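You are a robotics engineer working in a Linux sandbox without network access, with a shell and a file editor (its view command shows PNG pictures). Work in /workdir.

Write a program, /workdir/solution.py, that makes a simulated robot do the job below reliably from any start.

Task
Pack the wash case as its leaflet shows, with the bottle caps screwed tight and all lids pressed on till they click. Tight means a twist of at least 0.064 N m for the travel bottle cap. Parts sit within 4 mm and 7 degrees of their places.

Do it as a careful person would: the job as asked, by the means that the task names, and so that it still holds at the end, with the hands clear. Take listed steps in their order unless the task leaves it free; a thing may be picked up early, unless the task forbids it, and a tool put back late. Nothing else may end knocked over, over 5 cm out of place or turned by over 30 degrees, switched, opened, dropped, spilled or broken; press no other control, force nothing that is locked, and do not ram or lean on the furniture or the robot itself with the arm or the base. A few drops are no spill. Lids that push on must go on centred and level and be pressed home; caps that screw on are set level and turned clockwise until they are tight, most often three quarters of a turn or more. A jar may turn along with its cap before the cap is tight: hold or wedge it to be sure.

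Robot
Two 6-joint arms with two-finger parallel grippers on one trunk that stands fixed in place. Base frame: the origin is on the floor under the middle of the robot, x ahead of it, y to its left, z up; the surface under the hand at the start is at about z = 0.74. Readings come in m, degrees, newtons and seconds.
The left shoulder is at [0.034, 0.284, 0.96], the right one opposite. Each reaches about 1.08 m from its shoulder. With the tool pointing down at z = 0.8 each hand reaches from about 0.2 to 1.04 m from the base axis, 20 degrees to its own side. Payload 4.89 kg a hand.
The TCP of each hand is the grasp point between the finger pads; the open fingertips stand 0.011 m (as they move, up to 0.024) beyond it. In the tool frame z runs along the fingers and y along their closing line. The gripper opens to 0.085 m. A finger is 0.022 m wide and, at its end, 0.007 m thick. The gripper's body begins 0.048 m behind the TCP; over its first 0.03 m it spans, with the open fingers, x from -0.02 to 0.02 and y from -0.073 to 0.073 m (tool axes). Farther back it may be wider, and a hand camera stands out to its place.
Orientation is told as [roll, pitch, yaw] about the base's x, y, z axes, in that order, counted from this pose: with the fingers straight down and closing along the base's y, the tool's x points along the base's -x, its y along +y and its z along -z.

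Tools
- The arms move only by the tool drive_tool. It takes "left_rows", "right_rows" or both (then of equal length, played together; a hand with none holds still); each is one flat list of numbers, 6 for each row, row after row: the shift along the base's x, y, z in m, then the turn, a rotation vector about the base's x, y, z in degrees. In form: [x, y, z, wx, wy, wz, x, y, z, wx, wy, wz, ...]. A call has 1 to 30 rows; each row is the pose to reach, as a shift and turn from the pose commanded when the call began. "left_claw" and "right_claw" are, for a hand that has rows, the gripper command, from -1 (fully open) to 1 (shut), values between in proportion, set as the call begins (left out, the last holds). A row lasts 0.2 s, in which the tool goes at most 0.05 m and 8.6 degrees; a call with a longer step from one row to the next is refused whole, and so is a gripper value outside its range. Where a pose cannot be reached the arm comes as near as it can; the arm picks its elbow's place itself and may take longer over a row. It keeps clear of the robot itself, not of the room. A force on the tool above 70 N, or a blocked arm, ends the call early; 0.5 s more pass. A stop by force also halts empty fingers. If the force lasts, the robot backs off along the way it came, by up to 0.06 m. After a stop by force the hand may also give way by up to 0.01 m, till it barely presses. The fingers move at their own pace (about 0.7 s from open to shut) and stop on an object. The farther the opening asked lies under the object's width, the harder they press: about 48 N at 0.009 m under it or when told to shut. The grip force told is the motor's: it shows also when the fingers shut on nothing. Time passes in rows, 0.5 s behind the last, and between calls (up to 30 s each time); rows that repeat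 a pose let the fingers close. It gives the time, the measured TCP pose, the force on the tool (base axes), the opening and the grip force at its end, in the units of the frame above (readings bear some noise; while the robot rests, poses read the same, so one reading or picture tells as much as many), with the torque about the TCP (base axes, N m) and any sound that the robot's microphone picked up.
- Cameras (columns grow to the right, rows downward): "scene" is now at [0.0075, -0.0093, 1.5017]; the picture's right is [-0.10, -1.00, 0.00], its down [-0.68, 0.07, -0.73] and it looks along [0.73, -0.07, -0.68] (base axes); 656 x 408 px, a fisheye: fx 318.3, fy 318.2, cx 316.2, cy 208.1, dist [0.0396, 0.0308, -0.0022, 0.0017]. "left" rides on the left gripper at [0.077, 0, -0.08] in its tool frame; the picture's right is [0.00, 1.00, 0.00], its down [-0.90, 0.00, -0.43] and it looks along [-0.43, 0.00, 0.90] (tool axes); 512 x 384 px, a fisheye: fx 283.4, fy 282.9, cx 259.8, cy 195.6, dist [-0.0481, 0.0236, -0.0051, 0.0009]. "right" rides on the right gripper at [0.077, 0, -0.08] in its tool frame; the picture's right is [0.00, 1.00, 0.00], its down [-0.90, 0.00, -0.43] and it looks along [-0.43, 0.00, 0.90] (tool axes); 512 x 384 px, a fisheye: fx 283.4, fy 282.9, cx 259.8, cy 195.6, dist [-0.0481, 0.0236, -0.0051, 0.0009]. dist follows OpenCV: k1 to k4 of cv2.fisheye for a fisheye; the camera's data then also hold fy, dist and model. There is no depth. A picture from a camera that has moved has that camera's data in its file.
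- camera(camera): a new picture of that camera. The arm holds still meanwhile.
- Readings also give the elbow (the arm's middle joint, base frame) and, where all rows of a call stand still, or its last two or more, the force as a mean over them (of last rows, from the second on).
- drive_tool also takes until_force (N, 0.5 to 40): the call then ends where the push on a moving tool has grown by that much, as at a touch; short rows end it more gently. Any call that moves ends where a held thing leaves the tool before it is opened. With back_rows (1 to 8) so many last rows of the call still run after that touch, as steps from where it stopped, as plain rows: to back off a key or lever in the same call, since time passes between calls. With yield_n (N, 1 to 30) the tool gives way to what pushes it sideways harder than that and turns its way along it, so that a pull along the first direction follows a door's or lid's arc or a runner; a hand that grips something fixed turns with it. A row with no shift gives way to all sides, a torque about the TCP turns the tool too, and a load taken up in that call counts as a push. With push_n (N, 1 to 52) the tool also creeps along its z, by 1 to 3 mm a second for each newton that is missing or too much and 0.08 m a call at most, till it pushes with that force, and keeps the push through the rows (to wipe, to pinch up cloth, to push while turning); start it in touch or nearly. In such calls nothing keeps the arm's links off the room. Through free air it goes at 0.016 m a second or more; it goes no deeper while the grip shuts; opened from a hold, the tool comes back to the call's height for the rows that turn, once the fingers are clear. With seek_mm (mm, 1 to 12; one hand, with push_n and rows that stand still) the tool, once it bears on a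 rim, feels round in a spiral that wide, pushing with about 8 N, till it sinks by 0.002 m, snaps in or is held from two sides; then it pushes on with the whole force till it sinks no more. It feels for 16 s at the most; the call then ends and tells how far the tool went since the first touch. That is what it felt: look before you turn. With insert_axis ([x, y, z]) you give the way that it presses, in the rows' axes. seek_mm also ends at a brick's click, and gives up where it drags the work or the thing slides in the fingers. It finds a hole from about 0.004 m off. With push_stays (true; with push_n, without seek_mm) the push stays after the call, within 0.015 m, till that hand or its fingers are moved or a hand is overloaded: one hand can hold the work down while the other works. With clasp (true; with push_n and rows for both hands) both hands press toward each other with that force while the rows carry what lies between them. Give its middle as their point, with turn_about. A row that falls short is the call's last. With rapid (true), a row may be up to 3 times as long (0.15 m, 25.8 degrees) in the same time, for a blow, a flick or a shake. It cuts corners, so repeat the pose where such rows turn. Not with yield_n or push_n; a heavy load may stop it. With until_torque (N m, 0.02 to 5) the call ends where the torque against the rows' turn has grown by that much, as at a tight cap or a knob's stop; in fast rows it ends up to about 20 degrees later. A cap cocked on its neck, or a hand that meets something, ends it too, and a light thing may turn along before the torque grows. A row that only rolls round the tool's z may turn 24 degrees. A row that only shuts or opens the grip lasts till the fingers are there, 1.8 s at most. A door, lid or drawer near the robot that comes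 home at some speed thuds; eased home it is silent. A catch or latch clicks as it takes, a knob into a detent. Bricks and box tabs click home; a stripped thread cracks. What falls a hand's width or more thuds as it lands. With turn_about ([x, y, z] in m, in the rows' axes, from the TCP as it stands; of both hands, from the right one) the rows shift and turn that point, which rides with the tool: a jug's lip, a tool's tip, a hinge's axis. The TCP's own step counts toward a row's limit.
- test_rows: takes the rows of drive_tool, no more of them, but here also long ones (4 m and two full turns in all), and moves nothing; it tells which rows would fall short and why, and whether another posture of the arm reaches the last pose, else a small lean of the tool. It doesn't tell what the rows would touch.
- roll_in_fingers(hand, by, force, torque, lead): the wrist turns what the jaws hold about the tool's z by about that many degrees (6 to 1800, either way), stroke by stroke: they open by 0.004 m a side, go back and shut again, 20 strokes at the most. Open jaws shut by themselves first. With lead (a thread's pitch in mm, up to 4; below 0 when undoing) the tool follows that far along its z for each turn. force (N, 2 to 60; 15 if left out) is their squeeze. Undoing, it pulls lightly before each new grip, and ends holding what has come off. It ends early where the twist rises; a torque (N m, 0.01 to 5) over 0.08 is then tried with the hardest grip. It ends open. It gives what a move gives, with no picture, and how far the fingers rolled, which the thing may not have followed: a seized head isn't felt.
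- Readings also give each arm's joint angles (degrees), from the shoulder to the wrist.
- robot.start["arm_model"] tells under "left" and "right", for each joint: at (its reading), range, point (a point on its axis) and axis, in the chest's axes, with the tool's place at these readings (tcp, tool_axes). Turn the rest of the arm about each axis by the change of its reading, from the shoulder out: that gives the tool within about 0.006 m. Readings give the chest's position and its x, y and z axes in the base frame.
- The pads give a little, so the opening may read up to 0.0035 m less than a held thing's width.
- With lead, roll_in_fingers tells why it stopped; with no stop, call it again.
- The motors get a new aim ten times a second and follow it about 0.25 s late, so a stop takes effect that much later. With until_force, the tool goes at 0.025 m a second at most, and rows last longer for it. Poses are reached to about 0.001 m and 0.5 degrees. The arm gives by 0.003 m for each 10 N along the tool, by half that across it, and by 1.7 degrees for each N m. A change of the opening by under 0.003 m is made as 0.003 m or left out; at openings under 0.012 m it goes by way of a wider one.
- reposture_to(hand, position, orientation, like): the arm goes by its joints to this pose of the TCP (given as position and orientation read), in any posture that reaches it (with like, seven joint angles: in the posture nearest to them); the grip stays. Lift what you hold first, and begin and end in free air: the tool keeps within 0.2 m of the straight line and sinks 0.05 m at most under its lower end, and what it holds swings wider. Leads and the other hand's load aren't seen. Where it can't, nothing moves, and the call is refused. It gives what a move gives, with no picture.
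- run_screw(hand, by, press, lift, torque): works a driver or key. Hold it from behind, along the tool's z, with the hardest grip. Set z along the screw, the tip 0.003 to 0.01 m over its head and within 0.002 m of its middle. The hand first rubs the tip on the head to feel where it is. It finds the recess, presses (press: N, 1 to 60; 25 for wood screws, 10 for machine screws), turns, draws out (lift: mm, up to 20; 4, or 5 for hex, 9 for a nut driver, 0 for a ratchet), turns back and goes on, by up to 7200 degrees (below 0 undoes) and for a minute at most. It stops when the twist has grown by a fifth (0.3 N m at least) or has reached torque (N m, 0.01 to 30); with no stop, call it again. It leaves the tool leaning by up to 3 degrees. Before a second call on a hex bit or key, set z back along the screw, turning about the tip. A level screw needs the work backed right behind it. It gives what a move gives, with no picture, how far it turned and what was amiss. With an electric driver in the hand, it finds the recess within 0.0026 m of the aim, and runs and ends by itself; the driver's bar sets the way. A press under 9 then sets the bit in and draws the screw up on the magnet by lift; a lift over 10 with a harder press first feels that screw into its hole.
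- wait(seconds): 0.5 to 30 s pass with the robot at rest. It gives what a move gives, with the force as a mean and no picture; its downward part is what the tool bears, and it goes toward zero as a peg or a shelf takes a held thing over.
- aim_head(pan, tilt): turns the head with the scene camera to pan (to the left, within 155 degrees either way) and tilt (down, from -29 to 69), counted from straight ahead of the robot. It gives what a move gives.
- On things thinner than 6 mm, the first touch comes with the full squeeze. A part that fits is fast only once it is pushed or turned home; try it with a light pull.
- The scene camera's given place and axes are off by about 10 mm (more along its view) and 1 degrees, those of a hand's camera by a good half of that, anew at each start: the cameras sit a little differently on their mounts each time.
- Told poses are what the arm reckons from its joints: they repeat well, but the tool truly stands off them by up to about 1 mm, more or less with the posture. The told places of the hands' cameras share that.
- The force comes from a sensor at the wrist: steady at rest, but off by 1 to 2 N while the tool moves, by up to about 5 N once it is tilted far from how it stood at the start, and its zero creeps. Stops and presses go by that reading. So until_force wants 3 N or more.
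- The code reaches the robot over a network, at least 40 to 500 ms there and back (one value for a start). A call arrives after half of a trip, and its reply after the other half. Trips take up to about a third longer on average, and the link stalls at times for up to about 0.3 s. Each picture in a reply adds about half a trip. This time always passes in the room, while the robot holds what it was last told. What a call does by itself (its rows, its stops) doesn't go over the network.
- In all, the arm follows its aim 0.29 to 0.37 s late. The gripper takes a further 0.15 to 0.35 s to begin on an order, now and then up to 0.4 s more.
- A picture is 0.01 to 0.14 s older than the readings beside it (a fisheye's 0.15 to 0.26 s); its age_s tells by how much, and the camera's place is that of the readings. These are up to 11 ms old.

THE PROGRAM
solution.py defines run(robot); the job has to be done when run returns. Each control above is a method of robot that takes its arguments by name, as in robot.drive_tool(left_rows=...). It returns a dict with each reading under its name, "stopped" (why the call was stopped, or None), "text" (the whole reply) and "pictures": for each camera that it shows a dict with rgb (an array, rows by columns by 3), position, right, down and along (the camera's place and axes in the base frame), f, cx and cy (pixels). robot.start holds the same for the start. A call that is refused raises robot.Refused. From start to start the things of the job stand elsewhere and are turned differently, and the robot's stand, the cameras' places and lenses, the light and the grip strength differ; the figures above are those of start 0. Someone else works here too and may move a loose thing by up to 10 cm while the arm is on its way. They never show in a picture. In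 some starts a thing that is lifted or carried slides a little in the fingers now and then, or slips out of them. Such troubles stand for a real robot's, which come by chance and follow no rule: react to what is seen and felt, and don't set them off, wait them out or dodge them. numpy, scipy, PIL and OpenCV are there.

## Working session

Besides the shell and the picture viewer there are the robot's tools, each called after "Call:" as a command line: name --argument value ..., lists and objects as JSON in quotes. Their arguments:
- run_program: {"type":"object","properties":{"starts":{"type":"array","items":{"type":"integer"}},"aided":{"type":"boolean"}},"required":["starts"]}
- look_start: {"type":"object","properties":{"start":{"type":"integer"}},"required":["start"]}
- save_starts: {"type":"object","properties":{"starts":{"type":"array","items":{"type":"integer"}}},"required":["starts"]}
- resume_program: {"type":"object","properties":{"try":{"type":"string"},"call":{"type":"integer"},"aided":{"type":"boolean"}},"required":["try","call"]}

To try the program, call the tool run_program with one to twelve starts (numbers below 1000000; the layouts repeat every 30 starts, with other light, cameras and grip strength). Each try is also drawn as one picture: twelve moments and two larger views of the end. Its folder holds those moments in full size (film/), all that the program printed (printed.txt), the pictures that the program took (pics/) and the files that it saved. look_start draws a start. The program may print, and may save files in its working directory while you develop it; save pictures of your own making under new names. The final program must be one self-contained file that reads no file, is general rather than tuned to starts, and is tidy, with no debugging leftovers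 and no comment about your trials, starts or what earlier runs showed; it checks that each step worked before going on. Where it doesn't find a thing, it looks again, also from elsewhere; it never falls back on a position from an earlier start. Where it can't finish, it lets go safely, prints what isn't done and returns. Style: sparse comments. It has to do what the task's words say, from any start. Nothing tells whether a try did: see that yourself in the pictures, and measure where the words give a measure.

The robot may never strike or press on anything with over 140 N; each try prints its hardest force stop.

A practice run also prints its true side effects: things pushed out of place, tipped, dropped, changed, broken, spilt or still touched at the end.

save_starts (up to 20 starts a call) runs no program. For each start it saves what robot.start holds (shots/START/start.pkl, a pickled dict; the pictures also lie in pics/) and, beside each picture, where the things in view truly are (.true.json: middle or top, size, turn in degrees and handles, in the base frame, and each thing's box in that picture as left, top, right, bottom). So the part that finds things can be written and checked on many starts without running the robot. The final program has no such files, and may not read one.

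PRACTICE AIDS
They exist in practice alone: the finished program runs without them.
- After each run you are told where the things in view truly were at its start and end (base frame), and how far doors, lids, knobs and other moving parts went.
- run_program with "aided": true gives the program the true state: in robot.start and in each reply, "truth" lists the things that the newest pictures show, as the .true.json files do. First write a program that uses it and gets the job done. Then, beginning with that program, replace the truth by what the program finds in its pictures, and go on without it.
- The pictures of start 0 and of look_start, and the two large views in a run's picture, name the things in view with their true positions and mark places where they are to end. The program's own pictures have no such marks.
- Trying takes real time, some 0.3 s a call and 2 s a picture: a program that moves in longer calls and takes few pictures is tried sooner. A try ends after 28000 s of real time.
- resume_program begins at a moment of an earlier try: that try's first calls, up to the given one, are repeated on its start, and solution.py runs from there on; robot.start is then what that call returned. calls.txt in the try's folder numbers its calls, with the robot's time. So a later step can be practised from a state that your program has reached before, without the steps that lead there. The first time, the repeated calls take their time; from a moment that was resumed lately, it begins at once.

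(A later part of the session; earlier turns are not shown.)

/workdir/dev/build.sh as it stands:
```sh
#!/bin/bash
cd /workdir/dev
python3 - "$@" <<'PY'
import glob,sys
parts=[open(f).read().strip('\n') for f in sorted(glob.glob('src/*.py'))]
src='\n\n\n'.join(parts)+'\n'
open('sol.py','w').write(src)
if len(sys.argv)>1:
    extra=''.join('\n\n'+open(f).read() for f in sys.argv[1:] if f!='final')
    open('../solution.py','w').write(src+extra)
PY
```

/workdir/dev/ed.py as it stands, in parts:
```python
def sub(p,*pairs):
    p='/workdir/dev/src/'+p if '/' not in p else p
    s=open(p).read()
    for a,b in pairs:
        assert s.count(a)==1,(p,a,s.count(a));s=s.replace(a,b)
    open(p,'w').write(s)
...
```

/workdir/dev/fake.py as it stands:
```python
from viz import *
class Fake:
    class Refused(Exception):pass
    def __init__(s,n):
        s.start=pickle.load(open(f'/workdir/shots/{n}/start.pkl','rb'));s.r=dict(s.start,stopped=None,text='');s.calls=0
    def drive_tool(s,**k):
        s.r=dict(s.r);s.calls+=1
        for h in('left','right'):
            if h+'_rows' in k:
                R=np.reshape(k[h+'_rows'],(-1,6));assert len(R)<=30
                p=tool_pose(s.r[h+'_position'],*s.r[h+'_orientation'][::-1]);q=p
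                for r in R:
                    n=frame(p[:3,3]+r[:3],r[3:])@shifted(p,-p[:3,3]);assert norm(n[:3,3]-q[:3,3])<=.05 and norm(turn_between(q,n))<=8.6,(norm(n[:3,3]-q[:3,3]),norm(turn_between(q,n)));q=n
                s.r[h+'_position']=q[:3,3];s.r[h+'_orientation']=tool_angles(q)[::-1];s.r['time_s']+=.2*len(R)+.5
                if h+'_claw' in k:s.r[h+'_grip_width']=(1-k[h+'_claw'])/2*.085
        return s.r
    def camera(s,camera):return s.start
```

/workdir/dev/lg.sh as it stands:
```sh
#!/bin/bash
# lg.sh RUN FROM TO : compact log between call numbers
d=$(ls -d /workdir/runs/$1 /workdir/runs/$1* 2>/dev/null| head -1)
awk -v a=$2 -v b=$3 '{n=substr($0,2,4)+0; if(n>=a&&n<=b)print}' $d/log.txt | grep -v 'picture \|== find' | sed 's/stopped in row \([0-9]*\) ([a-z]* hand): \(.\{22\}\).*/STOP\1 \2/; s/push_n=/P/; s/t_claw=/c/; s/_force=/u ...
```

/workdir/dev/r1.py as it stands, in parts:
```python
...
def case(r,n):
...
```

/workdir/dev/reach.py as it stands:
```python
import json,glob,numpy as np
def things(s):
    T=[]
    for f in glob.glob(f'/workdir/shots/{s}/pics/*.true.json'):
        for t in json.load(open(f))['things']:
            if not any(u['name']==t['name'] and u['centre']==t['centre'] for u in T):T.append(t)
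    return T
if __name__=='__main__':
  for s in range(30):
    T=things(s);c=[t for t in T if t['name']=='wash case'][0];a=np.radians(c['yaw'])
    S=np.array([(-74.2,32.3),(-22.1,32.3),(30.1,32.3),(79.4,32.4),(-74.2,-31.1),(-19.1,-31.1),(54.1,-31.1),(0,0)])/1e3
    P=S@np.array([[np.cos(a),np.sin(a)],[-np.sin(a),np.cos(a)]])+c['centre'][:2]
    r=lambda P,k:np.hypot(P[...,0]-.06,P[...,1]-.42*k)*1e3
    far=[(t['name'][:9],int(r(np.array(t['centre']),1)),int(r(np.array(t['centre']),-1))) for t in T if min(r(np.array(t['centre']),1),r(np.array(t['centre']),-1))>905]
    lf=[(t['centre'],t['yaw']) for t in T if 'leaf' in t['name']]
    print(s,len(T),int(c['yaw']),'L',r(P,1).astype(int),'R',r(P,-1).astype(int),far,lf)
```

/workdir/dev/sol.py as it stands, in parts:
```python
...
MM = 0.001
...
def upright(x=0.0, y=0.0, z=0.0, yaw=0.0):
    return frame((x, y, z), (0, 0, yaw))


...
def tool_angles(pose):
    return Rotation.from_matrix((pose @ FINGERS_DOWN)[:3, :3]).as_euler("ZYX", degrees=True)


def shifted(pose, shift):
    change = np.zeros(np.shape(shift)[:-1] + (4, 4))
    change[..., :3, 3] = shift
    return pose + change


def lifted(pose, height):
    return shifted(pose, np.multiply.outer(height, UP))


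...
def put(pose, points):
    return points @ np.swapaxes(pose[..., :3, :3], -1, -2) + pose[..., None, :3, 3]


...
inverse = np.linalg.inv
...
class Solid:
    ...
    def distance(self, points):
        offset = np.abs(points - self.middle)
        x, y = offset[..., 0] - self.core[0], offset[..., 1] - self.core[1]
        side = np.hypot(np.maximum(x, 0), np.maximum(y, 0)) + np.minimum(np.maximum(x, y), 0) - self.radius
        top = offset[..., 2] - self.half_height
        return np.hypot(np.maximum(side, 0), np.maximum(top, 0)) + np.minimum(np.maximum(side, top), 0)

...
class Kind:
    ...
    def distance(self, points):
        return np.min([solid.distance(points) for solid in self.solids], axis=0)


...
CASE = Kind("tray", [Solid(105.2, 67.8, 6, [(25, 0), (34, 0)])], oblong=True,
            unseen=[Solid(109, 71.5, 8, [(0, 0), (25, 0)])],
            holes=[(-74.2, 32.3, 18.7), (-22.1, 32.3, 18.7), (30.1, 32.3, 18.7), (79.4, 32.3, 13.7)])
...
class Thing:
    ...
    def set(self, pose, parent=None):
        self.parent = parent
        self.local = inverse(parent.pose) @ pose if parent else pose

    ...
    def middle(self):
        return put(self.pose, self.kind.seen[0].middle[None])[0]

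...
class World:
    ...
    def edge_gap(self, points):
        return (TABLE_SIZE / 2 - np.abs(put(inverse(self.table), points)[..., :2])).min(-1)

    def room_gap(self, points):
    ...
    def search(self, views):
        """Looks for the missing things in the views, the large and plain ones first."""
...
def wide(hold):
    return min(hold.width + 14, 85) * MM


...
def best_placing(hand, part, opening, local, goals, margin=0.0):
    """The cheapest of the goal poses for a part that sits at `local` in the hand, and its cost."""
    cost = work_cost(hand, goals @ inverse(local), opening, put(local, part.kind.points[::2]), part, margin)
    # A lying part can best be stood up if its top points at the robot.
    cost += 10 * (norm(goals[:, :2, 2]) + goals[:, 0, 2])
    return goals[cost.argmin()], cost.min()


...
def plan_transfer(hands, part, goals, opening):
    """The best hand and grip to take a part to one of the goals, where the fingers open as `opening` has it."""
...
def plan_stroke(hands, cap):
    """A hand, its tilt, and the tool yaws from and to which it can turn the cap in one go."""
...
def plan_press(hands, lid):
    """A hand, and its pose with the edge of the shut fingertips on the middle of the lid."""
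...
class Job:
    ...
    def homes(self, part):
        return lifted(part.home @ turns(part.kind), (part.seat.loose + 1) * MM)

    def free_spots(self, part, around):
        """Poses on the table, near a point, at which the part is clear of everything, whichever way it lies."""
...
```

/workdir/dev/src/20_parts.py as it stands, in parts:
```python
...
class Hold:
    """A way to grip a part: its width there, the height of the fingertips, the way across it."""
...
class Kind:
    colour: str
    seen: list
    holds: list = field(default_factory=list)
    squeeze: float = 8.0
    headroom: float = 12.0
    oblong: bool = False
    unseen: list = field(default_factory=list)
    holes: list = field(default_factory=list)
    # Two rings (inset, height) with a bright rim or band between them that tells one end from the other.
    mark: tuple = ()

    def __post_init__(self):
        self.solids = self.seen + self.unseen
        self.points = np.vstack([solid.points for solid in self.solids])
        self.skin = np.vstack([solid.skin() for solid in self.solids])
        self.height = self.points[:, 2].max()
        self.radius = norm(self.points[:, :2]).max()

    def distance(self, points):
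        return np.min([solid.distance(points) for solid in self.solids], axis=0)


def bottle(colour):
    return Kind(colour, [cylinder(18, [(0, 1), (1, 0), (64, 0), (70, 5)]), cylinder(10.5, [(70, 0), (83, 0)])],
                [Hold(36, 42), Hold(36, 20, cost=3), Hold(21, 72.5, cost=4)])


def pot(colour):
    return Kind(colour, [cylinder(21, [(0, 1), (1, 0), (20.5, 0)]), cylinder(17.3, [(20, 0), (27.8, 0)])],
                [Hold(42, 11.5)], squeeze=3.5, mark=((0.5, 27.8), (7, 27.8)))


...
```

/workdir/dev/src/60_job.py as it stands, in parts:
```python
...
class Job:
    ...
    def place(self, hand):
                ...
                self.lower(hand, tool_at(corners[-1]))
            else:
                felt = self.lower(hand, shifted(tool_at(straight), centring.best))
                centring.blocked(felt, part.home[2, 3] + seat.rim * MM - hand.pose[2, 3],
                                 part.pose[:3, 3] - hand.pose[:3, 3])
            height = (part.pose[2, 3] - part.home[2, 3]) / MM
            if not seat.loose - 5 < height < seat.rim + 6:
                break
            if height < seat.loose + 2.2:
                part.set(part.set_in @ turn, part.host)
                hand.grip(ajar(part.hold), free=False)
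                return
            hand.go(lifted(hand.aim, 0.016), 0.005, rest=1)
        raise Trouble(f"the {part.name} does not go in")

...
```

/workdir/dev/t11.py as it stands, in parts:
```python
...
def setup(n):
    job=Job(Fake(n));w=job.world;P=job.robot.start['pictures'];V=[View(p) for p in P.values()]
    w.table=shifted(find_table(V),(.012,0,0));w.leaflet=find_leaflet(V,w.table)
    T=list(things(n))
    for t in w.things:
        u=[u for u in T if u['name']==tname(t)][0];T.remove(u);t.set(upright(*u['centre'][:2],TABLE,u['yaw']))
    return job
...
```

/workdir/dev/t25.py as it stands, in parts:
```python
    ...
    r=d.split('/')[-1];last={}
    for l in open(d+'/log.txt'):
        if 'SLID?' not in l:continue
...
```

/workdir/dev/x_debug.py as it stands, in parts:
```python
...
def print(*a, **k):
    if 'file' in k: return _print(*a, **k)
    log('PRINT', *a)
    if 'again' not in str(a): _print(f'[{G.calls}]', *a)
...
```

```bash
cd /workdir/runs; for f in 03[3-9]*/log.txt 040*/log.txt; do grep -H -A1 'passed its limit\|left the tool' $f | cut -c1-250 | sed 's/\/log.txt//; s/(the readings.*//; s/ T \[[^]]*\]//; s/d\[[^]]*\] w\[[^]]*\]//; s/ o \[[^]]*\]//; s/  */ /g'; done | grep -v '^--' | head -80
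```

```text
033_start24:[ 281 660.1] r n30 -> p [ 774.5 -478.5 786.5] F [-0.1 0.1 0.1] g38.4/0 stopped in row 24 (right hand): the held thing left the tool
033_start24-[ 281 666.5] PRINT the day cream pot slipped out of the fingers; trying again
033_start3:[ 199 451.0] l n30 -> p [875.7 117.6 785. ] F [-1.6 1.2 -0.4] g21.6/0 stopped in row 12 (left hand): the held thing left the tool; th
033_start3-[ 199 454.6] PRINT the conditioner bottle's cap slipped out of the fingers; trying again
033_start3:[ 459 1016.4] r n30 -> p [ 669.1 -194.7 780.2] F [ 0.3 -3.2 0.7] g72.8/2 stopped in row 16 (right hand): the held thing left the tool; the co
033_start3-[ 459 1020.8] PRINT the soap dish lid slipped out of the fingers; trying again
034_start1:[ 312 859.9] r n30 -> p [887.8 -85.6 879.3] F [-0.1 0.6 -0.5] g17.3/0 stopped in row 25 (right hand): the held thing left the tool
034_start1-[ 312 867.5] PRINT the toothbrush tube slipped out of the fingers; trying again
034_start1:[ 555 1460.0] r n27 -> p [ 652.7 -301.6 778.4] F [-0.7 -0.1 0. ] g72.5/0 stopped in row 6 (right hand): the held thing left the tool; th
034_start1-[ 555 1463.6] PRINT the soap dish lid slipped out of the fingers; trying again
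034_start4:[ 629 1285.8] l n5 t_claw=0.0941 -> p [754.8 34.9 803.6] F [-0.5 -0.6 0. ] g48.0/0 stopped in row 5 (left hand): the held thing left the tool; the commanded po
034_start4-[ 630 1287.9] l n5 t_claw=-0.318 -> p [754.8 34.6 803.5] F [-0.7 -0.2 0.1] g56.0/0 
034_start4:[ 656 1341.2] l n5 t_claw=0.0941 -> p [753.5 30. 805.7] F [ 0.1 -0.5 -0.4] g42.3/2 stopped in row 5 (left hand): the held thing left the tool; the commanded po
034_start4-[ 657 1343.6] l n5 t_claw=-0.318 -> p [753.4 30. 805.8] F [ 0.2 -0.6 -0.3] g56.0/0 
035_start12:[ 357 854.0] l n28 t_claw=-0.0353 -> p [715.8 44.4 897.4] F [ 0. -0.1 -0.6] g44.2/0 stopped in row 15 (left hand): the force 
035_start12-[ 357 861.7] PRINT the left hand was stopped on its way; trying again
035_start12:[ 404 978.6] l n13 t_claw=-0.0353 -> p [697. 127.4 903.6] F [ 7.1 -12.6 3.6] g46.4/5 stopped in row 12 (right hand): the force on th
035_start12-[ 404 983.9] PRINT the left hand was stopped on its way; trying again
035_start12:[ 405 983.9] l n10 t_claw=-0.0353 -> p [677.7 105.2 953.4] F [-16. -6.4 13.4] g46.7/8 stopped in row 4 (left hand): the force on the to
035_start12-[ 405 988.5] PRINT the left hand was stopped on its way; trying again
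035_start12:[ 407 990.5] l n11 t_claw=-0.0353 -> p [687.1 95.1 948.5] F [-8.7 0.5 3.5] g46.4/5 stopped in row 5 (right hand): the force on the too
035_start12-[ 407 992.6] PRINT the left hand was stopped on its way; trying again
035_start12:[ 408 992.6] l n11 t_claw=-0.0353 -> p [721.9 74.2 956.3] F [-9. -0.4 7.5] g44.8/1 stopped in row 5 (right hand): the force on the too
035_start12-[ 408 994.9] PRINT Stopped: the left hand was stopped on its way.
035_start12:[ 409 994.9] l n18 -> p [665. 110.6 959.4] F [-0.5 -1.9 0.8] g46.4/0 stopped in row 6 (left hand): the force on the tool passed its li
035_start12-[ 409 997.4] PRINT the left hand was stopped on its way
035_start16:[ 256 539.0] l n19 -> p [889.7 38.2 843.7] F [ 0.4 -0.9 -0.1] g21.6/0 stopped in row 11 (left hand): the held thing left the tool; th
035_start16-[ 256 542.6] PRINT the shower gel bottle's cap slipped out of the fingers; trying again
037_start15:[ 464 1072.3] l n11 -> p [735.8 76.6 786.6] F [ 0. 0.7 -0.6] g38.5/0 stopped in row 11 (left hand): the held thing left the tool; the
037_start15-[ 464 1075.9] PRINT the night cream pot slipped out of the fingers; trying again
037_start17:[ 433 1073.2] r n30 -> p [ 888.8 -232.1 791.3] F [0.2 1. 0.2] g38.0/0 stopped in row 24 (right hand): the held thing left t
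037_start17-[ 433 1080.0] PRINT the night cream pot slipped out of the fingers; trying again
039_start126:[ 277 584.1] l n25 -> p [776.7 158. 788.9] F [-0.2 0.5 1. ] g37.5/0 stopped in row 16 (left hand): the held thing left the too
039_start126-[ 277 588.7] PRINT the day cream pot slipped out of the fingers; trying again
039_start132:[ 385 836.7] l n22 -> p [654. -6.3 780.6] F [-0.3 0.6 -0.2] g64.0/0 stopped in row 6 (left hand): the held thing left the tool; the c
039_start132-[ 385 839.2] PRINT the soap dish slipped out of the fingers; trying again
039_start136:[ 394 843.1] r n22 -> p [ 733.9 -118.3 813.5] F [ 0.4 -1. 0.2] g66.0/0 stopped in row 14 (right hand): the held thing left the tool; the 
039_start136-[ 394 847.1] PRINT the soap dish slipped out of the fingers; trying again
040_start120:[ 118 239.2] l n27 -> p [798.5 204.2 783.9] F [-0.1 -0.1 0.9] g22.1/0 stopped in row 11 (left hand): the held thing left the tool; 
040_start120-[ 118 243.4] PRINT the shampoo bottle's cap slipped out of the fingers; trying again
040_start138:[ 456 961.1] r n30 -> p [ 789.5 -313.1 880.8] F [ 0. 0.6 -0.8] g0.0/33 stopped in row 9 (right hand): the held thing left the tool
040_start138-[ 456 964.6] PRINT the wash case lid slipped out of the fingers; trying again
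040_start143:[ 282 625.3] l n30 -> p [736.4 55.9 822.9] F [ 0.3 -0.4 -2.2] g37.4/0 stopped in row 29 (left hand): the held thing left the 
040_start143-[ 282 632.2] PRINT the day cream pot slipped out of the fingers; trying again
040_start145:[ 111 272.7] l n30 -> p [712.5 310.3 784.9] F [-1.5 -1. 6.5] g18.8/0 stopped in row 9 (left hand): the force on the tool passed its l
040_start145-[ 111 276.4] PRINT the shampoo bottle's cap slipped out of the fingers; trying again
```

```bash
cd /workdir/dev; for s in 144 147; do echo == $s; grep -n '######## pack soap\|LOWER soap\|fit soap give' /workdir/runs/040_start$s/log.txt | cut -c1-160; done
```

```text
== 144
577:[ 357  848.6] ######## pack soap dish cpu 32
611:[ 378  892.1]    LOWER soap dish straight felt [-0.1 -0.2 -0.3] height -0.4
618:[ 381  896.8] ######## pack soap cpu 36
651:[ 400  934.4]    LOWER soap straight felt [-0.1  0.2 -0.1] height -1.6
657:[ 403  939.1]    fit soap give0.7 85/90=0.89 move [ 0.02 -0.14  0.  ] [ 0.    0.   -0.39]
658:[ 403  939.1] ######## pack soap dish lid cpu 37
691:[ 422  983.7]    LOWER soap dish lid straight felt [-1.3  0.6  9.2] height 6.4
704:[ 431 1000.3]    LOWER soap dish lid corner felt [ 0.6  0.4 -0.2] height 0.9
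== 147
71:[  50  116.4]    fit soap give6 17/17=0.77 move [ 0.45  0.75 -0.  ] [ 0.    0.   -0.27]
597:[ 363  819.7] ######## pack soap dish cpu 37
634:[ 383  859.4]    LOWER soap dish straight felt [-0.2 -0.3 -0.1] height -0.2
641:[ 386  863.6] ######## pack soap cpu 39
674:[ 406  903.9]    LOWER soap straight felt [-0.2  0.4 -0.1] height -2.0
680:[ 409  908.3]    fit soap give0.7 84/90=0.88 move [-0.75  0.21  0.  ] [ 0.   0.  -0.1]
681:[ 409  908.3] ######## pack soap dish lid cpu 40
725:[ 432  959.9]    LOWER soap dish lid straight felt [-0.8 -0.5  4.6] height 5.0
737:[ 441  976.2]    LOWER soap dish lid corner felt [-0.5  0.3 -0.3] height -0.3
```

```bash
cd /workdir/dev; ./lg.sh 040_start123 252 290 ' n[0-9]* d\[' | head -50; echo ....; ./lg.sh 040_start123 340 385 ' n[0-9]* d\[' | head -40
```

```text
253 errs wash case:[-0.51 -0.18 -0. 0.01]
256 errs wash case:[-0.51 -0.18 -0. 0.01]
258 fit toothbrush tube give1.0 18/50=0.33 move [-0.05 1.26 0.] [0. 0. -0.]
258 == place left
261 SLID? [-5.25 0.07 20.27] [-0. -0. 0.]
261 fit wash case give6 56/56=0.92 move [0.29 0.06 0.] [0. 0. -0.04]
261 errs wash case:[-0.22 -0.12 -0. -0.03] toothbrush tube:[0.33 -0.4 3.17]
261 fit wash case give0.7 56/56=0.92 move [0. 0. 0.] [0. 0. -0.]
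266 LOWER toothbrush tube straight felt [-0.6 0. -0.4] height 2.8
268 fit wash case give6 56/56=0.92 move [-0.06 -0.24 0.] [0. 0. 0.03]
268 errs wash case:[-0.28 -0.36 -0. 0.01] toothbrush tube:[0.09 -0.81 3.04]
268 fit wash case give0.7 56/56=0.92 move [-0. -0. 0.] [0. 0. 0.]
273 LOWER toothbrush tube straight felt [-0.3 0. -0.2] height 3.0
275 fit wash case give6 57/57=0.92 move [-0.04 0.32 0.] [0. 0. -0.02]
275 errs wash case:[-0.32 -0.04 -0. -0.02] toothbrush tube:[0.23 -0.4 3.27]
275 fit wash case give0.7 57/57=0.92 move [-0. 0. 0.] [0. 0. -0.]
280 LOWER toothbrush tube straight felt [-0.4 0.4 0.1] height 3.0
282 fit wash case give6 56/56=0.92 move [0.58 0.2 0.] [0. 0. 0.37]
282 errs wash case:[0.26 0.16 -0. 0.35] toothbrush tube:[0.61 -0.74 2.52]
282 fit wash case give0.7 56/56=0.92 move [0. -0. 0.] [0. 0. 0.]
287 LOWER toothbrush tube straight felt [0.4 0.4 0.3] height 3.0
289 fit wash case give6 55/55=0.92 move [-0.02 0.2 0.] [0. 0. 0.05]
289 errs wash case:[0.24 0.36 -0. 0.4] toothbrush tube:[0.42 -0.38 2.81]
289 fit wash case give0.7 55/55=0.92 move [0. -0. 0.] [0. 0. 0.]
....
343 LOWER toothbrush tube straight felt [0. -0.1 0.] height 3.0
344 == set_down left 
347 fit day cream pot's lid give6 8/11=0.50 move [7.03 2.52 0.] [0. 0. -0.]
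347 errs wash case:[-0.26 0.4 -0. 0.4] toothbrush tube:[0.11 0.26 2.7]
351 errs wash case:[-0.26 0.4 -0. 0.4]
351 PRINT the toothbrush tube does not go in; trying again
354 fit wash case give6 95/95=0.95 move [-0.51 -0.43 0.] [0. 0. -0.04]
354 errs wash case:[-0.77 -0.04 -0. 0.36]
354 fit wash case give0.7 95/95=0.95 move [-0. -0. 0.] [0. 0. 0.]
354 == pick toothbrush tube left Hold(width=25.5, tips=56, yaw=0.0, aside=0.0, cost=0.0) lean 18 rest 0 cost 1.6
357 fit day cream pot's lid give6 6/6=0.55 move [-0.85 -1.23 0.] [0. 0. -0.]
357 errs wash case:[-0.77 -0.04 -0. 0.36]
360 fit day cream pot's lid give6 0/1=0.00 move [0. 0. 0.] [0. 0. -0.]
360 errs wash case:[-0.77 -0.04 -0. 0.36]
363 errs wash case:[-0.77 -0.04 -0. 0.36]
365 fit toothbrush tube give1.0 28/51=0.50 move [0.39 1.47 0.] [0. 0. 0.]
365 == place left
368 fit wash case give6 72/73=0.92 move [0.21 0.43 0.] [0. 0. -0.05]
368 errs wash case:[-0.56 0.4 -0. 0.31] toothbrush tube:[-0.02 -1.38 0.19]
368 fit wash case give0.7 72/73=0.92 move [-0. -0. 0.] [0. 0. 0.]
373 LOWER toothbrush tube straight felt [-0.4 -0.6 -0.1] height 0.3
376 fit wash case give6 56/56=0.92 move [0.11 0.08 0.] [0. 0. 0.11]
376 errs wash case:[-0.45 0.48 -0. 0.42]
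376 fit toothbrush tube give0.7 59/61=0.89 move [-0.59 0.99 -0.] [0. 0. -0.]
376 ######## pack day cream pot cpu 48
378 fit wash case give6 93/95=0.93 move [0.84 -0.54 -0.] [0. 0. -0.07]
378 errs wash case:[0.39 -0.06 -0. 0.36]
378 fit wash case give0.7 94/96=0.93 move [-0. -0. 0.] [0. 0. -0.]
378 == pick day cream pot left Hold(width=42, tips=11.5, yaw=0.0, aside=0.0, cost=0.0) lean 0 rest 0 cost 0.0
380 fit wash case give6 52/52=0.91 move [-0.4 0.22 0.] [0. 0. 0.16]
380 errs wash case:[0.39 -0.06 -0. 0.36]
383 fit wash case give6 24/24=0.83 move [-0.36 -0.09 0.] [0. 0. 0.]
383 fit day cream pot give6 0/90=0.00 move [0. 0. 0.] [0. 0. -0.]
383 errs wash case:[0.39 -0.06 -0. 0.36] day cream pot:LOST
383 PRINT the day cream pot has moved; trying again
```

```bash
cd /workdir/dev; ./lg.sh 040_start141 430 565 ' n[0-9]* d\[' | grep -v 'fit wash\|fit soap dish give' | cut -c1-150 | head -60; echo ....; ./lg.sh 040_start144 455 591 ' n[0-9]* d\[' | cut -c1-150| grep -v 'fit wash case give0.7' | head -70
```

```text
430 errs wash case:[0.06 0.35 -0. -0.38]
432 == place right
434 errs wash case:[0.07 0.79 -0. -0.36] soap dish lid:[0.81 0.46 -0.4 -0.91]
438 LOWER soap dish lid straight felt [-1.2 0.2 4.6] height 4.7
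440 SLID? [1.69 -0. -0.9] [0. -9. 0.02]
440 errs wash case:[0.11 0.47 -0. -0.33] soap dish lid:[-2.87 0.66 -0.04 -0.92]
446 LOWER soap dish lid corner felt [-0.9 -1.1 7.5] height 5.8
448 SLID? [-2.24 -0.01 -4.51] [-0. 7.5 -0.01]
448 errs wash case:[-0.13 0.3 -0. 0.37] soap dish lid:[1.7 1.12 2.5 -0.86]
454 LOWER soap dish lid corner felt [-0.9 -1.1 12.] height 9.1
456 errs wash case:[0.49 0.28 -0. -0.33] soap dish lid:[1.16 0.54 2.77 -0.22]
461 LOWER soap dish lid straight felt [1.2 0.2 -0.3] height 4.1
463 errs wash case:[0.25 0.67 -0. -0.27] soap dish lid:[0.57 1.02 3. -0.01]
469 LOWER soap dish lid corner felt [-2.2 0.5 13.2] height 9.6
471 errs wash case:[0.06 0.49 -0. -0.14] soap dish lid:[0.9 0.52 2.87 -0.52]
477 LOWER soap dish lid corner felt [0.1 -0.5 3.9] height 4.2
479 errs wash case:[0.22 0.33 -0. 0.48] soap dish lid:[1.36 0.34 3.07 0.19]
483 LOWER soap dish lid straight felt [-0.2 -1.1 13.] height 9.7
485 errs wash case:[0.09 0.1 -0. 0.5] soap dish lid:[1.19 1.06 2.43 -0.01]
491 LOWER soap dish lid corner felt [-2.3 -1. 12.8] height 9.0
493 errs wash case:[-0.15 0.14 -0. -0.31] soap dish lid:[1.06 0.46 2.67 -0.12]
499 LOWER soap dish lid corner felt [-1.6 0.1 12.1] height 9.3
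501 errs wash case:[-0.04 0.01 -0. 0.15] soap dish lid:[0.89 0.68 3.33 0.09]
505 LOWER soap dish lid straight felt [-2.6 -0.2 7.3] height 6.8
507 errs wash case:[-0.02 0.14 -0. 0.15] soap dish lid:[1.38 0.97 1.93 -0.41]
513 LOWER soap dish lid corner felt [-0.1 -0.6 3.6] height 4.1
515 errs wash case:[-0.41 0.6 -0. -0.41] soap dish lid:[1.23 1.32 2.4 -0.32]
521 LOWER soap dish lid corner felt [-1.5 -1.1 12.1] height 9.1
522 == set_down right 
524 errs wash case:[-1.41 -0.4 -0. 0.59] shampoo bottle:[-3.3 -1.02 0.5] shower gel bottle:[-2.58 -0.1 0.5] shampoo bottle's cap:[-3.3 -1.02 0.25] sho
528 errs wash case:[-1.41 -0.4 -0. 0.59] shampoo bottle:[-3.3 -1.02 0.5] shower gel bottle:[-2.58 -0.1 0.5] shampoo bottle's cap:[-3.3 -1.02 0.25] sho
528 PRINT the soap dish lid does not go in; trying again
530 errs wash case:[0.33 0.61 -0. 0.07] soap:[-1.16 -2.7 -0. 1.35] soap dish lid:[0.95 -2.42 -0.2 0.]
530 == pick soap dish lid right Hold(width=80, tips=10, yaw=90, aside=19, cost=0.6) lean 0 rest 0 cost 0.6
532 errs wash case:[0.33 0.61 -0. 0.07] soap:[-1.09 -2.45 -0. 1.11]
535 errs wash case:[0.33 0.61 -0. 0.07] soap:[-1.09 -2.45 -0. 1.11]
538 errs wash case:[0.33 0.61 -0. 0.07] soap:[-1.09 -2.45 -0. 1.11]
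540 == place right
543 errs wash case:[0.3 0.81 -0. -0.07] soap:[-1.25 -2.17 -0. 0.97] soap dish lid:[0.08 0.57 -0.33 0.38]
548 LOWER soap dish lid straight felt [0.2 -0.2 0.5] height 0.4
551 errs wash case:[0.45 0.39 -0. -0.03]
551 fit soap dish lid give0.7 58/61=0.88 move [0.37 -0.15 0.] [0. 0. -0.01]
551 == press soap dish lid
553 errs wash case:[0.45 0.39 -0. -0.03]
557 ######## pack wash case lid cpu 63
560 errs wash case:[0.17 0.68 -0. -0.15]
560 == pick wash case lid right Hold(width=13.5, tips=94, yaw=0.0, aside=0.0, cost=0.0) lean 0 rest 0 cost 0.0
563 errs wash case:[0.17 0.68 -0. -0.15]
....
457 errs wash case:[-1.57 2.1 -0. -0.23] shampoo bottle:[-2.11 1.88 0.5] shower gel bottle:[-1.93 2.14 0.5] shampoo bottle's cap:[-2.11 1.88 0.25] sho
462 LOWER wash case lid straight felt [0. -0.5 -0.1] height 2.5
464 errs wash case:[-1.57 2.1 -0. -0.23] shower gel bottle:[-1.93 2.14 0.5] shower gel bottle's cap:[-1.93 2.14 0.25] toothbrush tube:[-2.05 2.34 -0.]
471 LOWER wash case lid corner felt [0.3 -0.8 -0.3] height 2.3
473 errs wash case:[0.43 1.1 -0. -0.23] wash case lid:[-0.84 1.28 2.7 -0.33]
480 LOWER wash case lid corner felt [-0.9 -0.2 0.] height 2.7
482 errs wash case:[-3.57 1.1 -0. -0.23] shampoo bottle:[-3.11 1.88 0.5] shower gel bottle:[-3.93 1.14 0.5] conditioner bottle:[-3.68 1.32 0.5] shampo
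486 LOWER wash case lid straight felt [-2.2 -0.4 12.1] height 11.0
488 errs wash case:[-3.57 1.1 -0. -0.23] shampoo bottle:[-3.11 1.88 0.5] shower gel bottle:[-3.93 1.14 0.5] conditioner bottle:[-3.68 1.32 0.5] shampo
495 LOWER wash case lid corner felt [0.2 0.1 -0.1] height 2.2
497 errs wash case:[-1.57 0.1 -0. -0.23] night cream pot:[-2.92 -0.21 -0.1] night cream pot's lid:[-2.92 -0.21 0.15] wash case lid:[-0.55 1.86 1.9 -0.
504 LOWER wash case lid corner felt [0.2 0.2 0.1] height 2.3
506 errs wash case:[-0.57 3.1 -0. -0.23] shampoo bottle:[-1.11 2.88 0.5] shower gel bottle:[-0.93 3.14 0.5] conditioner bottle:[-1.68 2.32 0.5] shampo
510 LOWER wash case lid straight felt [-2.9 0.5 12.5] height 11.0
512 errs wash case:[-0.57 3.1 -0. -0.23] shampoo bottle:[-1.11 2.88 0.5] shower gel bottle:[-0.93 3.14 0.5] conditioner bottle:[-1.68 2.32 0.5] shampo
519 LOWER wash case lid corner felt [0.6 -0.4 0.] height 2.2
521 errs wash case:[1.43 2.1 -0. -0.23] shampoo bottle:[1.89 1.88 0.5] shampoo bottle's cap:[1.89 1.88 0.25] toothbrush tube:[0.95 2.34 -0.] day cream
528 LOWER wash case lid corner felt [-0.4 0.1 0.3] height 2.2
530 errs wash case:[-2.57 2.1 -0. -0.23] shampoo bottle:[-2.11 1.88 0.5] shower gel bottle:[-2.93 2.14 0.5] conditioner bottle:[-2.68 2.32 0.5] shampo
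535 LOWER wash case lid straight felt [0.2 -0.1 0.5] height 2.4
537 errs wash case:[-1.57 1.1 -0. -0.23] day cream pot:[-1.9 1.93 -0.1] day cream pot's lid:[-1.9 1.93 0.15] wash case lid:[-1.06 1.19 2.2 -0.33]
544 LOWER wash case lid corner felt [-0.1 -0.7 0.2] height 2.5
546 errs wash case:[-0.57 0.1 -0. -0.23] wash case lid:[-0.25 1.76 2.5 -0.33]
553 LOWER wash case lid corner felt [0.6 0.6 0.2] height 2.3
554 == set_down right 
557 errs wash case:[0.43 3.1 -0. -0.23] shampoo bottle:[0.89 2.88 0.5] shampoo bottle's cap:[0.89 2.88 0.25] day cream pot:[0.1 2.93 -0.1] day cream p
561 errs wash case:[0.43 3.1 -0. -0.23] shampoo bottle:[0.89 2.88 0.5] shampoo bottle's cap:[0.89 2.88 0.25] day cream pot:[0.1 2.93 -0.1] day cream p
561 PRINT the wash case lid does not go in; trying again
563 fit wash case give6 117/155=0.73 move [-2.04 -0.5 -0.] [0. 0. 0.1]
563 errs wash case:[-1.61 2.6 -0. -0.13] shampoo bottle:[-1.28 2.34 0.5] shower gel bottle:[-2.03 1.66 0.5] conditioner bottle:[-1.71 1.9 0.5] shampoo
563 == pick wash case lid right Hold(width=13.5, tips=94, yaw=0.0, aside=0.0, cost=0.0) lean 0 rest 0 cost 0.0
565 errs wash case:[-1.61 2.6 -0. -0.13] shampoo bottle:[-1.28 2.34 0.5] shower gel bottle:[-2.03 1.66 0.5] conditioner bottle:[-1.71 1.9 0.5] shampoo
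568 errs wash case:[-1.61 2.6 -0. -0.13] shampoo bottle:[-1.28 2.34 0.5] shower gel bottle:[-2.03 1.66 0.5] conditioner bottle:[-1.71 1.9 0.5] shampoo
571 errs wash case:[-1.61 2.6 -0. -0.13] shampoo bottle:[-1.28 2.34 0.5] shower gel bottle:[-2.03 1.66 0.5] conditioner bottle:[-1.71 1.9 0.5] shampoo
573 == place right
576 errs wash case:[-1.61 2.6 -0. -0.13] shampoo bottle:[-1.28 2.34 0.5] shower gel bottle:[-2.03 1.66 0.5] conditioner bottle:[-1.71 1.9 0.5] shampoo
581 LOWER wash case lid straight felt [0.1 -0.6 -0.2] height 0.2
584 errs wash case:[-0.61 1.6 -0. -0.13] shampoo bottle:[-1.28 2.34 0.5] conditioner bottle:[-1.71 1.9 0.5] shampoo bottle's cap:[-1.28 2.34 0.25] con
584 fit wash case lid give0.7 88/90=0.93 move [0.34 -0.32 0.] [0. 0. 0.07]
584 == press wash case lid
586 errs wash case:[-0.61 1.6 -0. -0.13] shampoo bottle:[-1.28 2.34 0.5] conditioner bottle:[-1.71 1.9 0.5] shampoo bottle's cap:[-1.28 2.34 0.25] con
590 == finish
591 PRINT The wash case is packed and shut.
591 VERDICT BAD soap:unseen caps [540, 540, 539]
```

```bash
cd /workdir/runs; cat 03[3-9]*/log.txt 040*/log.txt | grep LOWER | python3 -c "
import sys,re,collections
d=collections.defaultdict(list)
for l in sys.stdin:
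    m=re.search(r'LOWER (.*) (straight|corner) felt.*height (\S+)',l)
    n=m.group(1)
    n='cap' if n.endswith('cap') else 'bottle' if n.endswith('bottle') else 'potlid' if n.endswith('s lid') else 'pot' if n.endswith('pot') else n
    d[n].append(float(m.group(3)))
import numpy as np
for n,v in d.items():
    h,e=np.histogram(np.clip(v,-5,12),np.arange(-5,13.1,1))
    print(f'{n:16s}',' '.join(f'{int(a)}:{b}' for a,b in zip(e,h) if b))
"
```

```text
bottle           -4:1 -1:52 0:121 1:1 12:21
cap              -3:1 -2:4 -1:147 0:28 7:31 8:9
toothbrush tube  -1:24 0:33 2:6 3:6 12:1
pot              -2:2 -1:51 0:58 1:2 2:2 3:3
potlid           -1:7 0:102 1:1 3:1 4:12 5:1
soap dish        -1:14 0:39 1:1 7:14 8:5
soap             -3:2 -2:13 -1:32 0:5
soap dish lid    -1:3 0:47 2:1 3:3 4:4 5:61 6:34 8:5 9:14 12:1
wash case lid    -1:1 0:49 2:16 3:2 4:1 7:6 8:4 9:2 11:4 12:2
```

```bash
cd /workdir/dev; cp -r src src_bak5; cat > e13.py <<'EOF'
from ed import *
sub('src/20_parts.py',
 ("    headroom: float = 12.0\n", "    headroom: float = 17.0\n"),
 ("                [Hold(36, 42), Hold(36, 20, cost=3), Hold(21, 72.5, cost=4)])",
  "                [Hold(36, 42), Hold(36, 20, cost=3), Hold(21, 72.5, cost=4)], headroom=12)"),
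 ("[Hold(42, 11.5)], squeeze=3.5, mark", "[Hold(42, 11.5)], squeeze=3.5, headroom=12, mark"),
)
sub('src/60_job.py',
 ("            if height < seat.loose + 2.2:\n", "            if height < seat.loose + max(2.2, (seat.rim - seat.loose) / 3):\n"),
)
EOF
cat ed.py; python3 e13.py; ./build.sh; cat t11.py; grep -n headroom src/*.py
```

```text
def sub(p,*pairs):
    p='/workdir/dev/src/'+p if '/' not in p else p
    s=open(p).read()
    for a,b in pairs:
        assert s.count(a)==1,(p,a,s.count(a));s=s.replace(a,b)
    open(p,'w').write(s)
def between(p,a,b,new):
    p='/workdir/dev/src/'+p if '/' not in p else p
    s=open(p).read();assert s.count(a)==1,(a,s.count(a));i=s.index(a);j=s.index(b,i+1) if b else len(s)
    open(p,'w').write(s[:i]+new+s[j:])
# planner on all layouts from the truth
from t9 import *
from fake import Fake
from reach import things
tables=pickle.load(open('tables.pkl','rb'))
def setup(n):
    job=Job(Fake(n));w=job.world;P=job.robot.start['pictures'];V=[View(p) for p in P.values()]
    w.table=shifted(find_table(V),(.012,0,0));w.leaflet=find_leaflet(V,w.table)
    T=list(things(n))
    for t in w.things:
        u=[u for u in T if u['name']==tname(t)][0];T.remove(u);t.set(upright(*u['centre'][:2],TABLE,u['yaw']))
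    return job
if __name__=='__main__':
  for n in map(int,sys.argv[1:]):
    job=setup(n);s='';t0=time.time()
    for part in job.parts:
        p=plan_transfer(job.hands,part,job.homes(part),ajar)
        if p is None:s+=f' {part.name}:NONE'
        else:
            s+=f" {p[0].name[0]}{tool_angles(p[1].grasp)[1]:.0f}"+"abcd"[part.kind.holds.index(p[1].hold)].strip('a')
            for h in job.hands:h.parked=h is not p[0]
        part.set(lifted(part.home,part.seat.loose*MM*bool(part.seat.fasten)),part.host)
        if part.seat.fasten=='screw':
            q=plan_stroke(job.hands,part);s+='[NONE]' if q is None else f"[{q[0].name[0]}{tool_angles(q[1])[1]:.0f}:{q[2]}]"
        if part.seat.fasten=='press':
            q=plan_press(job.hands,part);s+='[NONE]' if q is None else f"[{q[0].name[0]}{tool_angles(q[1])[1]:.0f}]"
        part.set(part.home,part.host)
    print(n,s.replace('-0(','0(').replace('-0:','0:').replace('-0]','0]'),round(time.time()-t0))
src/20_parts.py:57:    headroom: float = 17.0
src/20_parts.py:77:                [Hold(36, 42), Hold(36, 20, cost=3), Hold(21, 72.5, cost=4)], headroom=12)
src/20_parts.py:82:                [Hold(42, 11.5)], squeeze=3.5, headroom=12, mark=((0.5, 27.8), (7, 27.8)))
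src/20_parts.py:87:            headroom=22, mark=((0, 56), (0, 65)))
src/20_parts.py:102:                [Hold(13.5, 94)], squeeze=14, headroom=22, oblong=True,
src/50_hand.py:138:        return lifted(poses, (relief(points) - points[..., 2]).max(1) + self.load.kind.headroom * MM)
src/60_job.py:239:        hand.travel(lifted(goal @ inverse(part.local), part.kind.headroom * MM))
src/60_job.py:269:        hand.travel(tool_at(lifted(straight[0], (part.kind.headroom - 2) * MM)))
```

```bash
cd /workdir/dev; cat > t26.py <<'EOF'
# planner on layouts with the case shoved
from t11 import *
def free(job,pose):
    w=job.world;pts=put(pose,CASE.skin)
    if w.edge_gap(pts).min()<0.01 or w.room_gap(pts).min()<0.005: return False
    return all(t.distance(pts).min()>0.008 for t in job.parts)
for n in map(int,sys.argv[1:]):
    rng=np.random.default_rng(n)
    job=setup(n);w=job.world;base=job.case.pose
    opts=[]
    for _ in range(200):
        a=rng.uniform(0,2*np.pi);r=rng.uniform(.03,.1);p=shifted(base,(r*np.cos(a),r*np.sin(a),0))@upright(yaw=rng.uniform(-15,15))
        if free(job,p): opts.append(p)
    if not opts: print(n,'no room');continue
    p=min(opts,key=lambda p:w.room_gap(put(p,CASE.skin)+(0,0,.1)).min())
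    job.case.set(p);s='';t0=time.time()
    for part in job.parts:
        p2=plan_transfer(job.hands,part,job.homes(part),ajar)
        if p2 is None:
            spots=job.free_spots(part,(w.table@upright(-0.18,-0.1 if part.middle[1]<0 else 0.15))[:3,3])
            q=plan_transfer(job.hands,part,spots,wide)
            if q:
                g,_=best_placing(q[0],part,wide(q[1].hold),inverse(q[1].grasp),spots@q[1].rest);part.set(g)
                p2=plan_transfer(job.hands,part,job.homes(part),ajar);s+=' staged'
        if p2 is None:s+=f' {part.name}:NONE'
        else:
            s+=f" {p2[0].name[0]}{tool_angles(p2[1].grasp)[1]:.0f}"
            for h in job.hands:h.parked=h is not p2[0]
        part.set(lifted(part.home,part.seat.loose*MM*bool(part.seat.fasten)),part.host)
        if part.seat.fasten=='screw':
            q=plan_stroke(job.hands,part);s+='[NONE]' if q is None else f"[{q[2]}]"
        if part.seat.fasten=='press':
            q=plan_press(job.hands,part);s+='[NONE]' if q is None else ""
        part.set(part.home,part.host)
    print(n,np.round((p-base)[:2,3]*1e3),s.replace('-0','0'),round(time.time()-t0),flush=True)
EOF
(timeout 560 python3 t26.py $(seq 0 14) > o1.txt 2>&1 &) ; timeout 560 python3 t26.py $(seq 15 29) > o2.txt 2>&1; sleep 15; cat o1.txt o2.txt
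```

```text
0 [25. 51.]  l12 l0 l0 l0[320] l18[330] l12[330] l6 r-6 r0 r-6 l0 l6 r0 r0 r6 5
1 [ 61. -13.]  l42 l12 l24 l6[330] l18[120] l18[140] r18 r0 r0 l0 l0 l12 r0 r0 r18 7
2 [ 81. -25.]  l24 l0 l0 l0[330] l18[320] l0[320] l0 l0 l18 l0 l0 l18 l0 r-6 l24 5
3 [87.  7.]  l12 l18 r18 l12[140] l18[90] l24[100] l36 l0 l-6 l0 l18 l18 r0 r0 staged l24 8
4 [ 29. -13.]  l0 l18 l6 l18[320] l24[330] l6[330] r6 r0 l0 l0 l6 l6 r0 r0 r6 5
5 [71.  5.]  l18 l24 l6 l12[120] l6[330] l0[330] l6 l6 l12 l6 l0 l6 r12 r12 r24 6
6 [ 15. -34.]  r12 l24 l12 l0[320] l0[320] l12[330] l18 l0 l0 l0 l18 l6 l6 r0 r0 6
7 [ 69. -15.]  l18 l18 r12 l6[140] l12[110] r12[120] r12 l18 l0 l0 l6 staged soap dish:NONE r6 r0 r30 12
8 [ 35. -50.]  l18 l42 l18 l18[140] l12[320] l0[320] l0 l12 l12 l12 l0 r6 staged r0 r0 r0 7
9 [ 65. -66.]  l30 l18 l30 l30[90] l18[150] l6[330] l36 l24 l12 l24 l12 l6 r0 r0 r12 8
10 [82. -7.]  l36 l24 l18 l36[NONE] l24[90] l12[120] l6 l30 l18 l30 l18 l6 l-6 l-6 r36 8
11 [ 85. -51.]  l0 l0 l6 l24[330] l0[330] l6[330] r12 l24 l30 l0 l6 r6 r0 r0 r0 6
12 [85. -3.]  l6 l12 l18 r18[330] l12[130] l30[120] r12 l6 l0 l6 l0 l12 r0 r0 r42 8
13 [ 50. -18.]  l12 r12 l18 r-6[140] r30[330] l42[320] r0 l0 l0 l0 l12 l-6 l-6 r0 r0 6
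14 [ 42. -74.]  l18 l24 l30 l24[100] l24[80] l30[70] r24 l6 l24 l6 l36 r-6 r-6 r-6 staged l36 10
15 [13. 35.]  l12 l12 l30 l6[130] l12[110] r6[150] l24 l12 l0 l0 l0 l0 l-6 l0 r12 7
16 [ 27. -68.]  l0 l6 l12 r-12[320] l18[330] l18[330] r0 l12 l0 l0 l0 r6 r0 r0 r0 5
17 [ 67. -41.]  l48 l36 l30 l48[320] r6[160] l30[140] r18 staged r18 r18 r24 r18 r-24 r-24 r-18 staged wash case lid:NONE 11
18 [ 17. -28.]  l12 l0 l6 l18[320] l0[330] l6[330] l18 l0 l6 l0 l12 l6 r0 r0 r0 5
19 [ 53. -16.]  l12 l6 l24 l6[330] l24[330] l6[320] l6 l24 l0 l0 l0 l6 r0 r0 r0 5
20 [28. 37.]  l18 l36 l6 l18[120] l6[330] l0[330] l0 l30 l0 l12 l0 l6 l0 r0 r-6 6
21 [ 24. -55.]  l0 l6 l12 l6[320] l6[330] l12[320] r12 l18 l0 l-18 l0 l6 r0 r0 r0 6
22 [ 91. -28.]  r18 r30 r12 r18[110] r24[130] r12[180] r18 r0 r0 r0 r0 r6 r0 r0 r12 7
23 [89. 36.]  l6 r18 r18 l6[320] l12[120] r12[110] r12 l30 l0 l0 l12 l12 r0 r0 r36 7
24 [76. 10.]  r6 r0 r0 r24[330] r0[320] r24[320] r0 r0 r0 r0 r0 r6 r0 r0 r0 4
25 [ 58. -24.]  r18 l6 l6 l6[330] l6[320] l6[330] l12 l0 l0 l6 l6 l0 r0 r0 r0 6
26 [92.  8.]  l12 l18 l24 l18[130] l18[100] r12[110] l36 l0 l-6 l0 l-6 l18 r0 r0 staged l24 8
27 [ 79. -27.]  r0 r0 l18 r0[320] r6[330] l18[320] l6 r24 l24 r12 l36 l18 l12 r-12 r42 8
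28 [ 83. -35.]  l6 r6 r24 l6[330] l12[330] l30[100] r30 l30 r30 r0 r24 staged soap dish:NONE staged soap:NONE staged soap dish lid:NONE r-12 16
29 [ 86. -38.]  l18 l6 l0 l12[110] l6[330] l0[320] l0 l12 l0 l6 l12 l6 l0 r12 r24 6
```

```bash
cd /workdir/dev; cat leaf.py | head -30; ls -la /workdir/pics | head -40
```

```text
import cv2,numpy as np
ref=cv2.imread('shots/0/pics/000_scene.png')
src=np.float32([[228.5,112],[340,105.5],[343,184.5],[234.5,191.5]])
H=cv2.getPerspectiveTransform(src,np.float32([[0,0],[480,0],[480,360],[0,360]]))
R=cv2.warpPerspective(ref,H,(480,360),flags=cv2.INTER_CUBIC)
sift=cv2.SIFT_create(contrastThreshold=0.01)
g=lambda i:cv2.createCLAHE(2).apply(cv2.cvtColor(i,cv2.COLOR_BGR2GRAY))
k0,d0=sift.detectAndCompute(g(R),None)
out=[]
for s in range(30):
    im=cv2.resize(cv2.imread(f'shots/{s}/pics/000_scene.png'),None,fx=4,fy=4,interpolation=cv2.INTER_CUBIC)
    k,d=sift.detectAndCompute(g(im),None)
    m=[a for a,b in cv2.BFMatcher().knnMatch(d0,d,k=2) if a.distance<.8*b.distance]
    Hh,_=cv2.findHomography(np.float32([k[a.trainIdx].pt for a in m]),np.float32([k0[a.queryIdx].pt for a in m]),cv2.RANSAC,5)
    w=cv2.warpPerspective(im,Hh,(480,360)).astype(float)
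    w=w/np.percentile(w[:240,:240].reshape(-1,3),75,axis=0)*200
    w=np.clip(w,0,255).astype(np.uint8)[30:250,0:260]
    hsv=cv2.cvtColor(w,cv2.COLOR_BGR2HSV);hsv[...,1]=np.clip(hsv[...,1]*1.8,0,255);w=cv2.cvtColor(hsv,cv2.COLOR_HSV2BGR)
    cv2.putText(w,str(s),(5,100),0,.7,(0,0,255),2)
    out.append(w)
cv2.imwrite('pics/m.png',np.vstack([np.hstack(out[i*6:i*6+6]) for i in range(5)]))
total 10192
drwxr-xr-x 2 agent agent    4096 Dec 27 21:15 .
drwxr-xr-x 7 agent agent    4096 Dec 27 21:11 ..
-rw-r--r-- 1 agent agent  701282 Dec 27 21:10 l.png
-rw-r--r-- 1 agent agent  167511 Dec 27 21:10 lay.png
-rw-r--r-- 1 agent agent  622732 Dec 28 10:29 m.png
-rw-r--r-- 1 agent agent 3107837 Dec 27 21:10 m0.png
-rw-r--r-- 1 agent agent 3972614 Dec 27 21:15 m1.png
-rw-r--r-- 1 agent agent 1843845 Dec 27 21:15 m2.png
```

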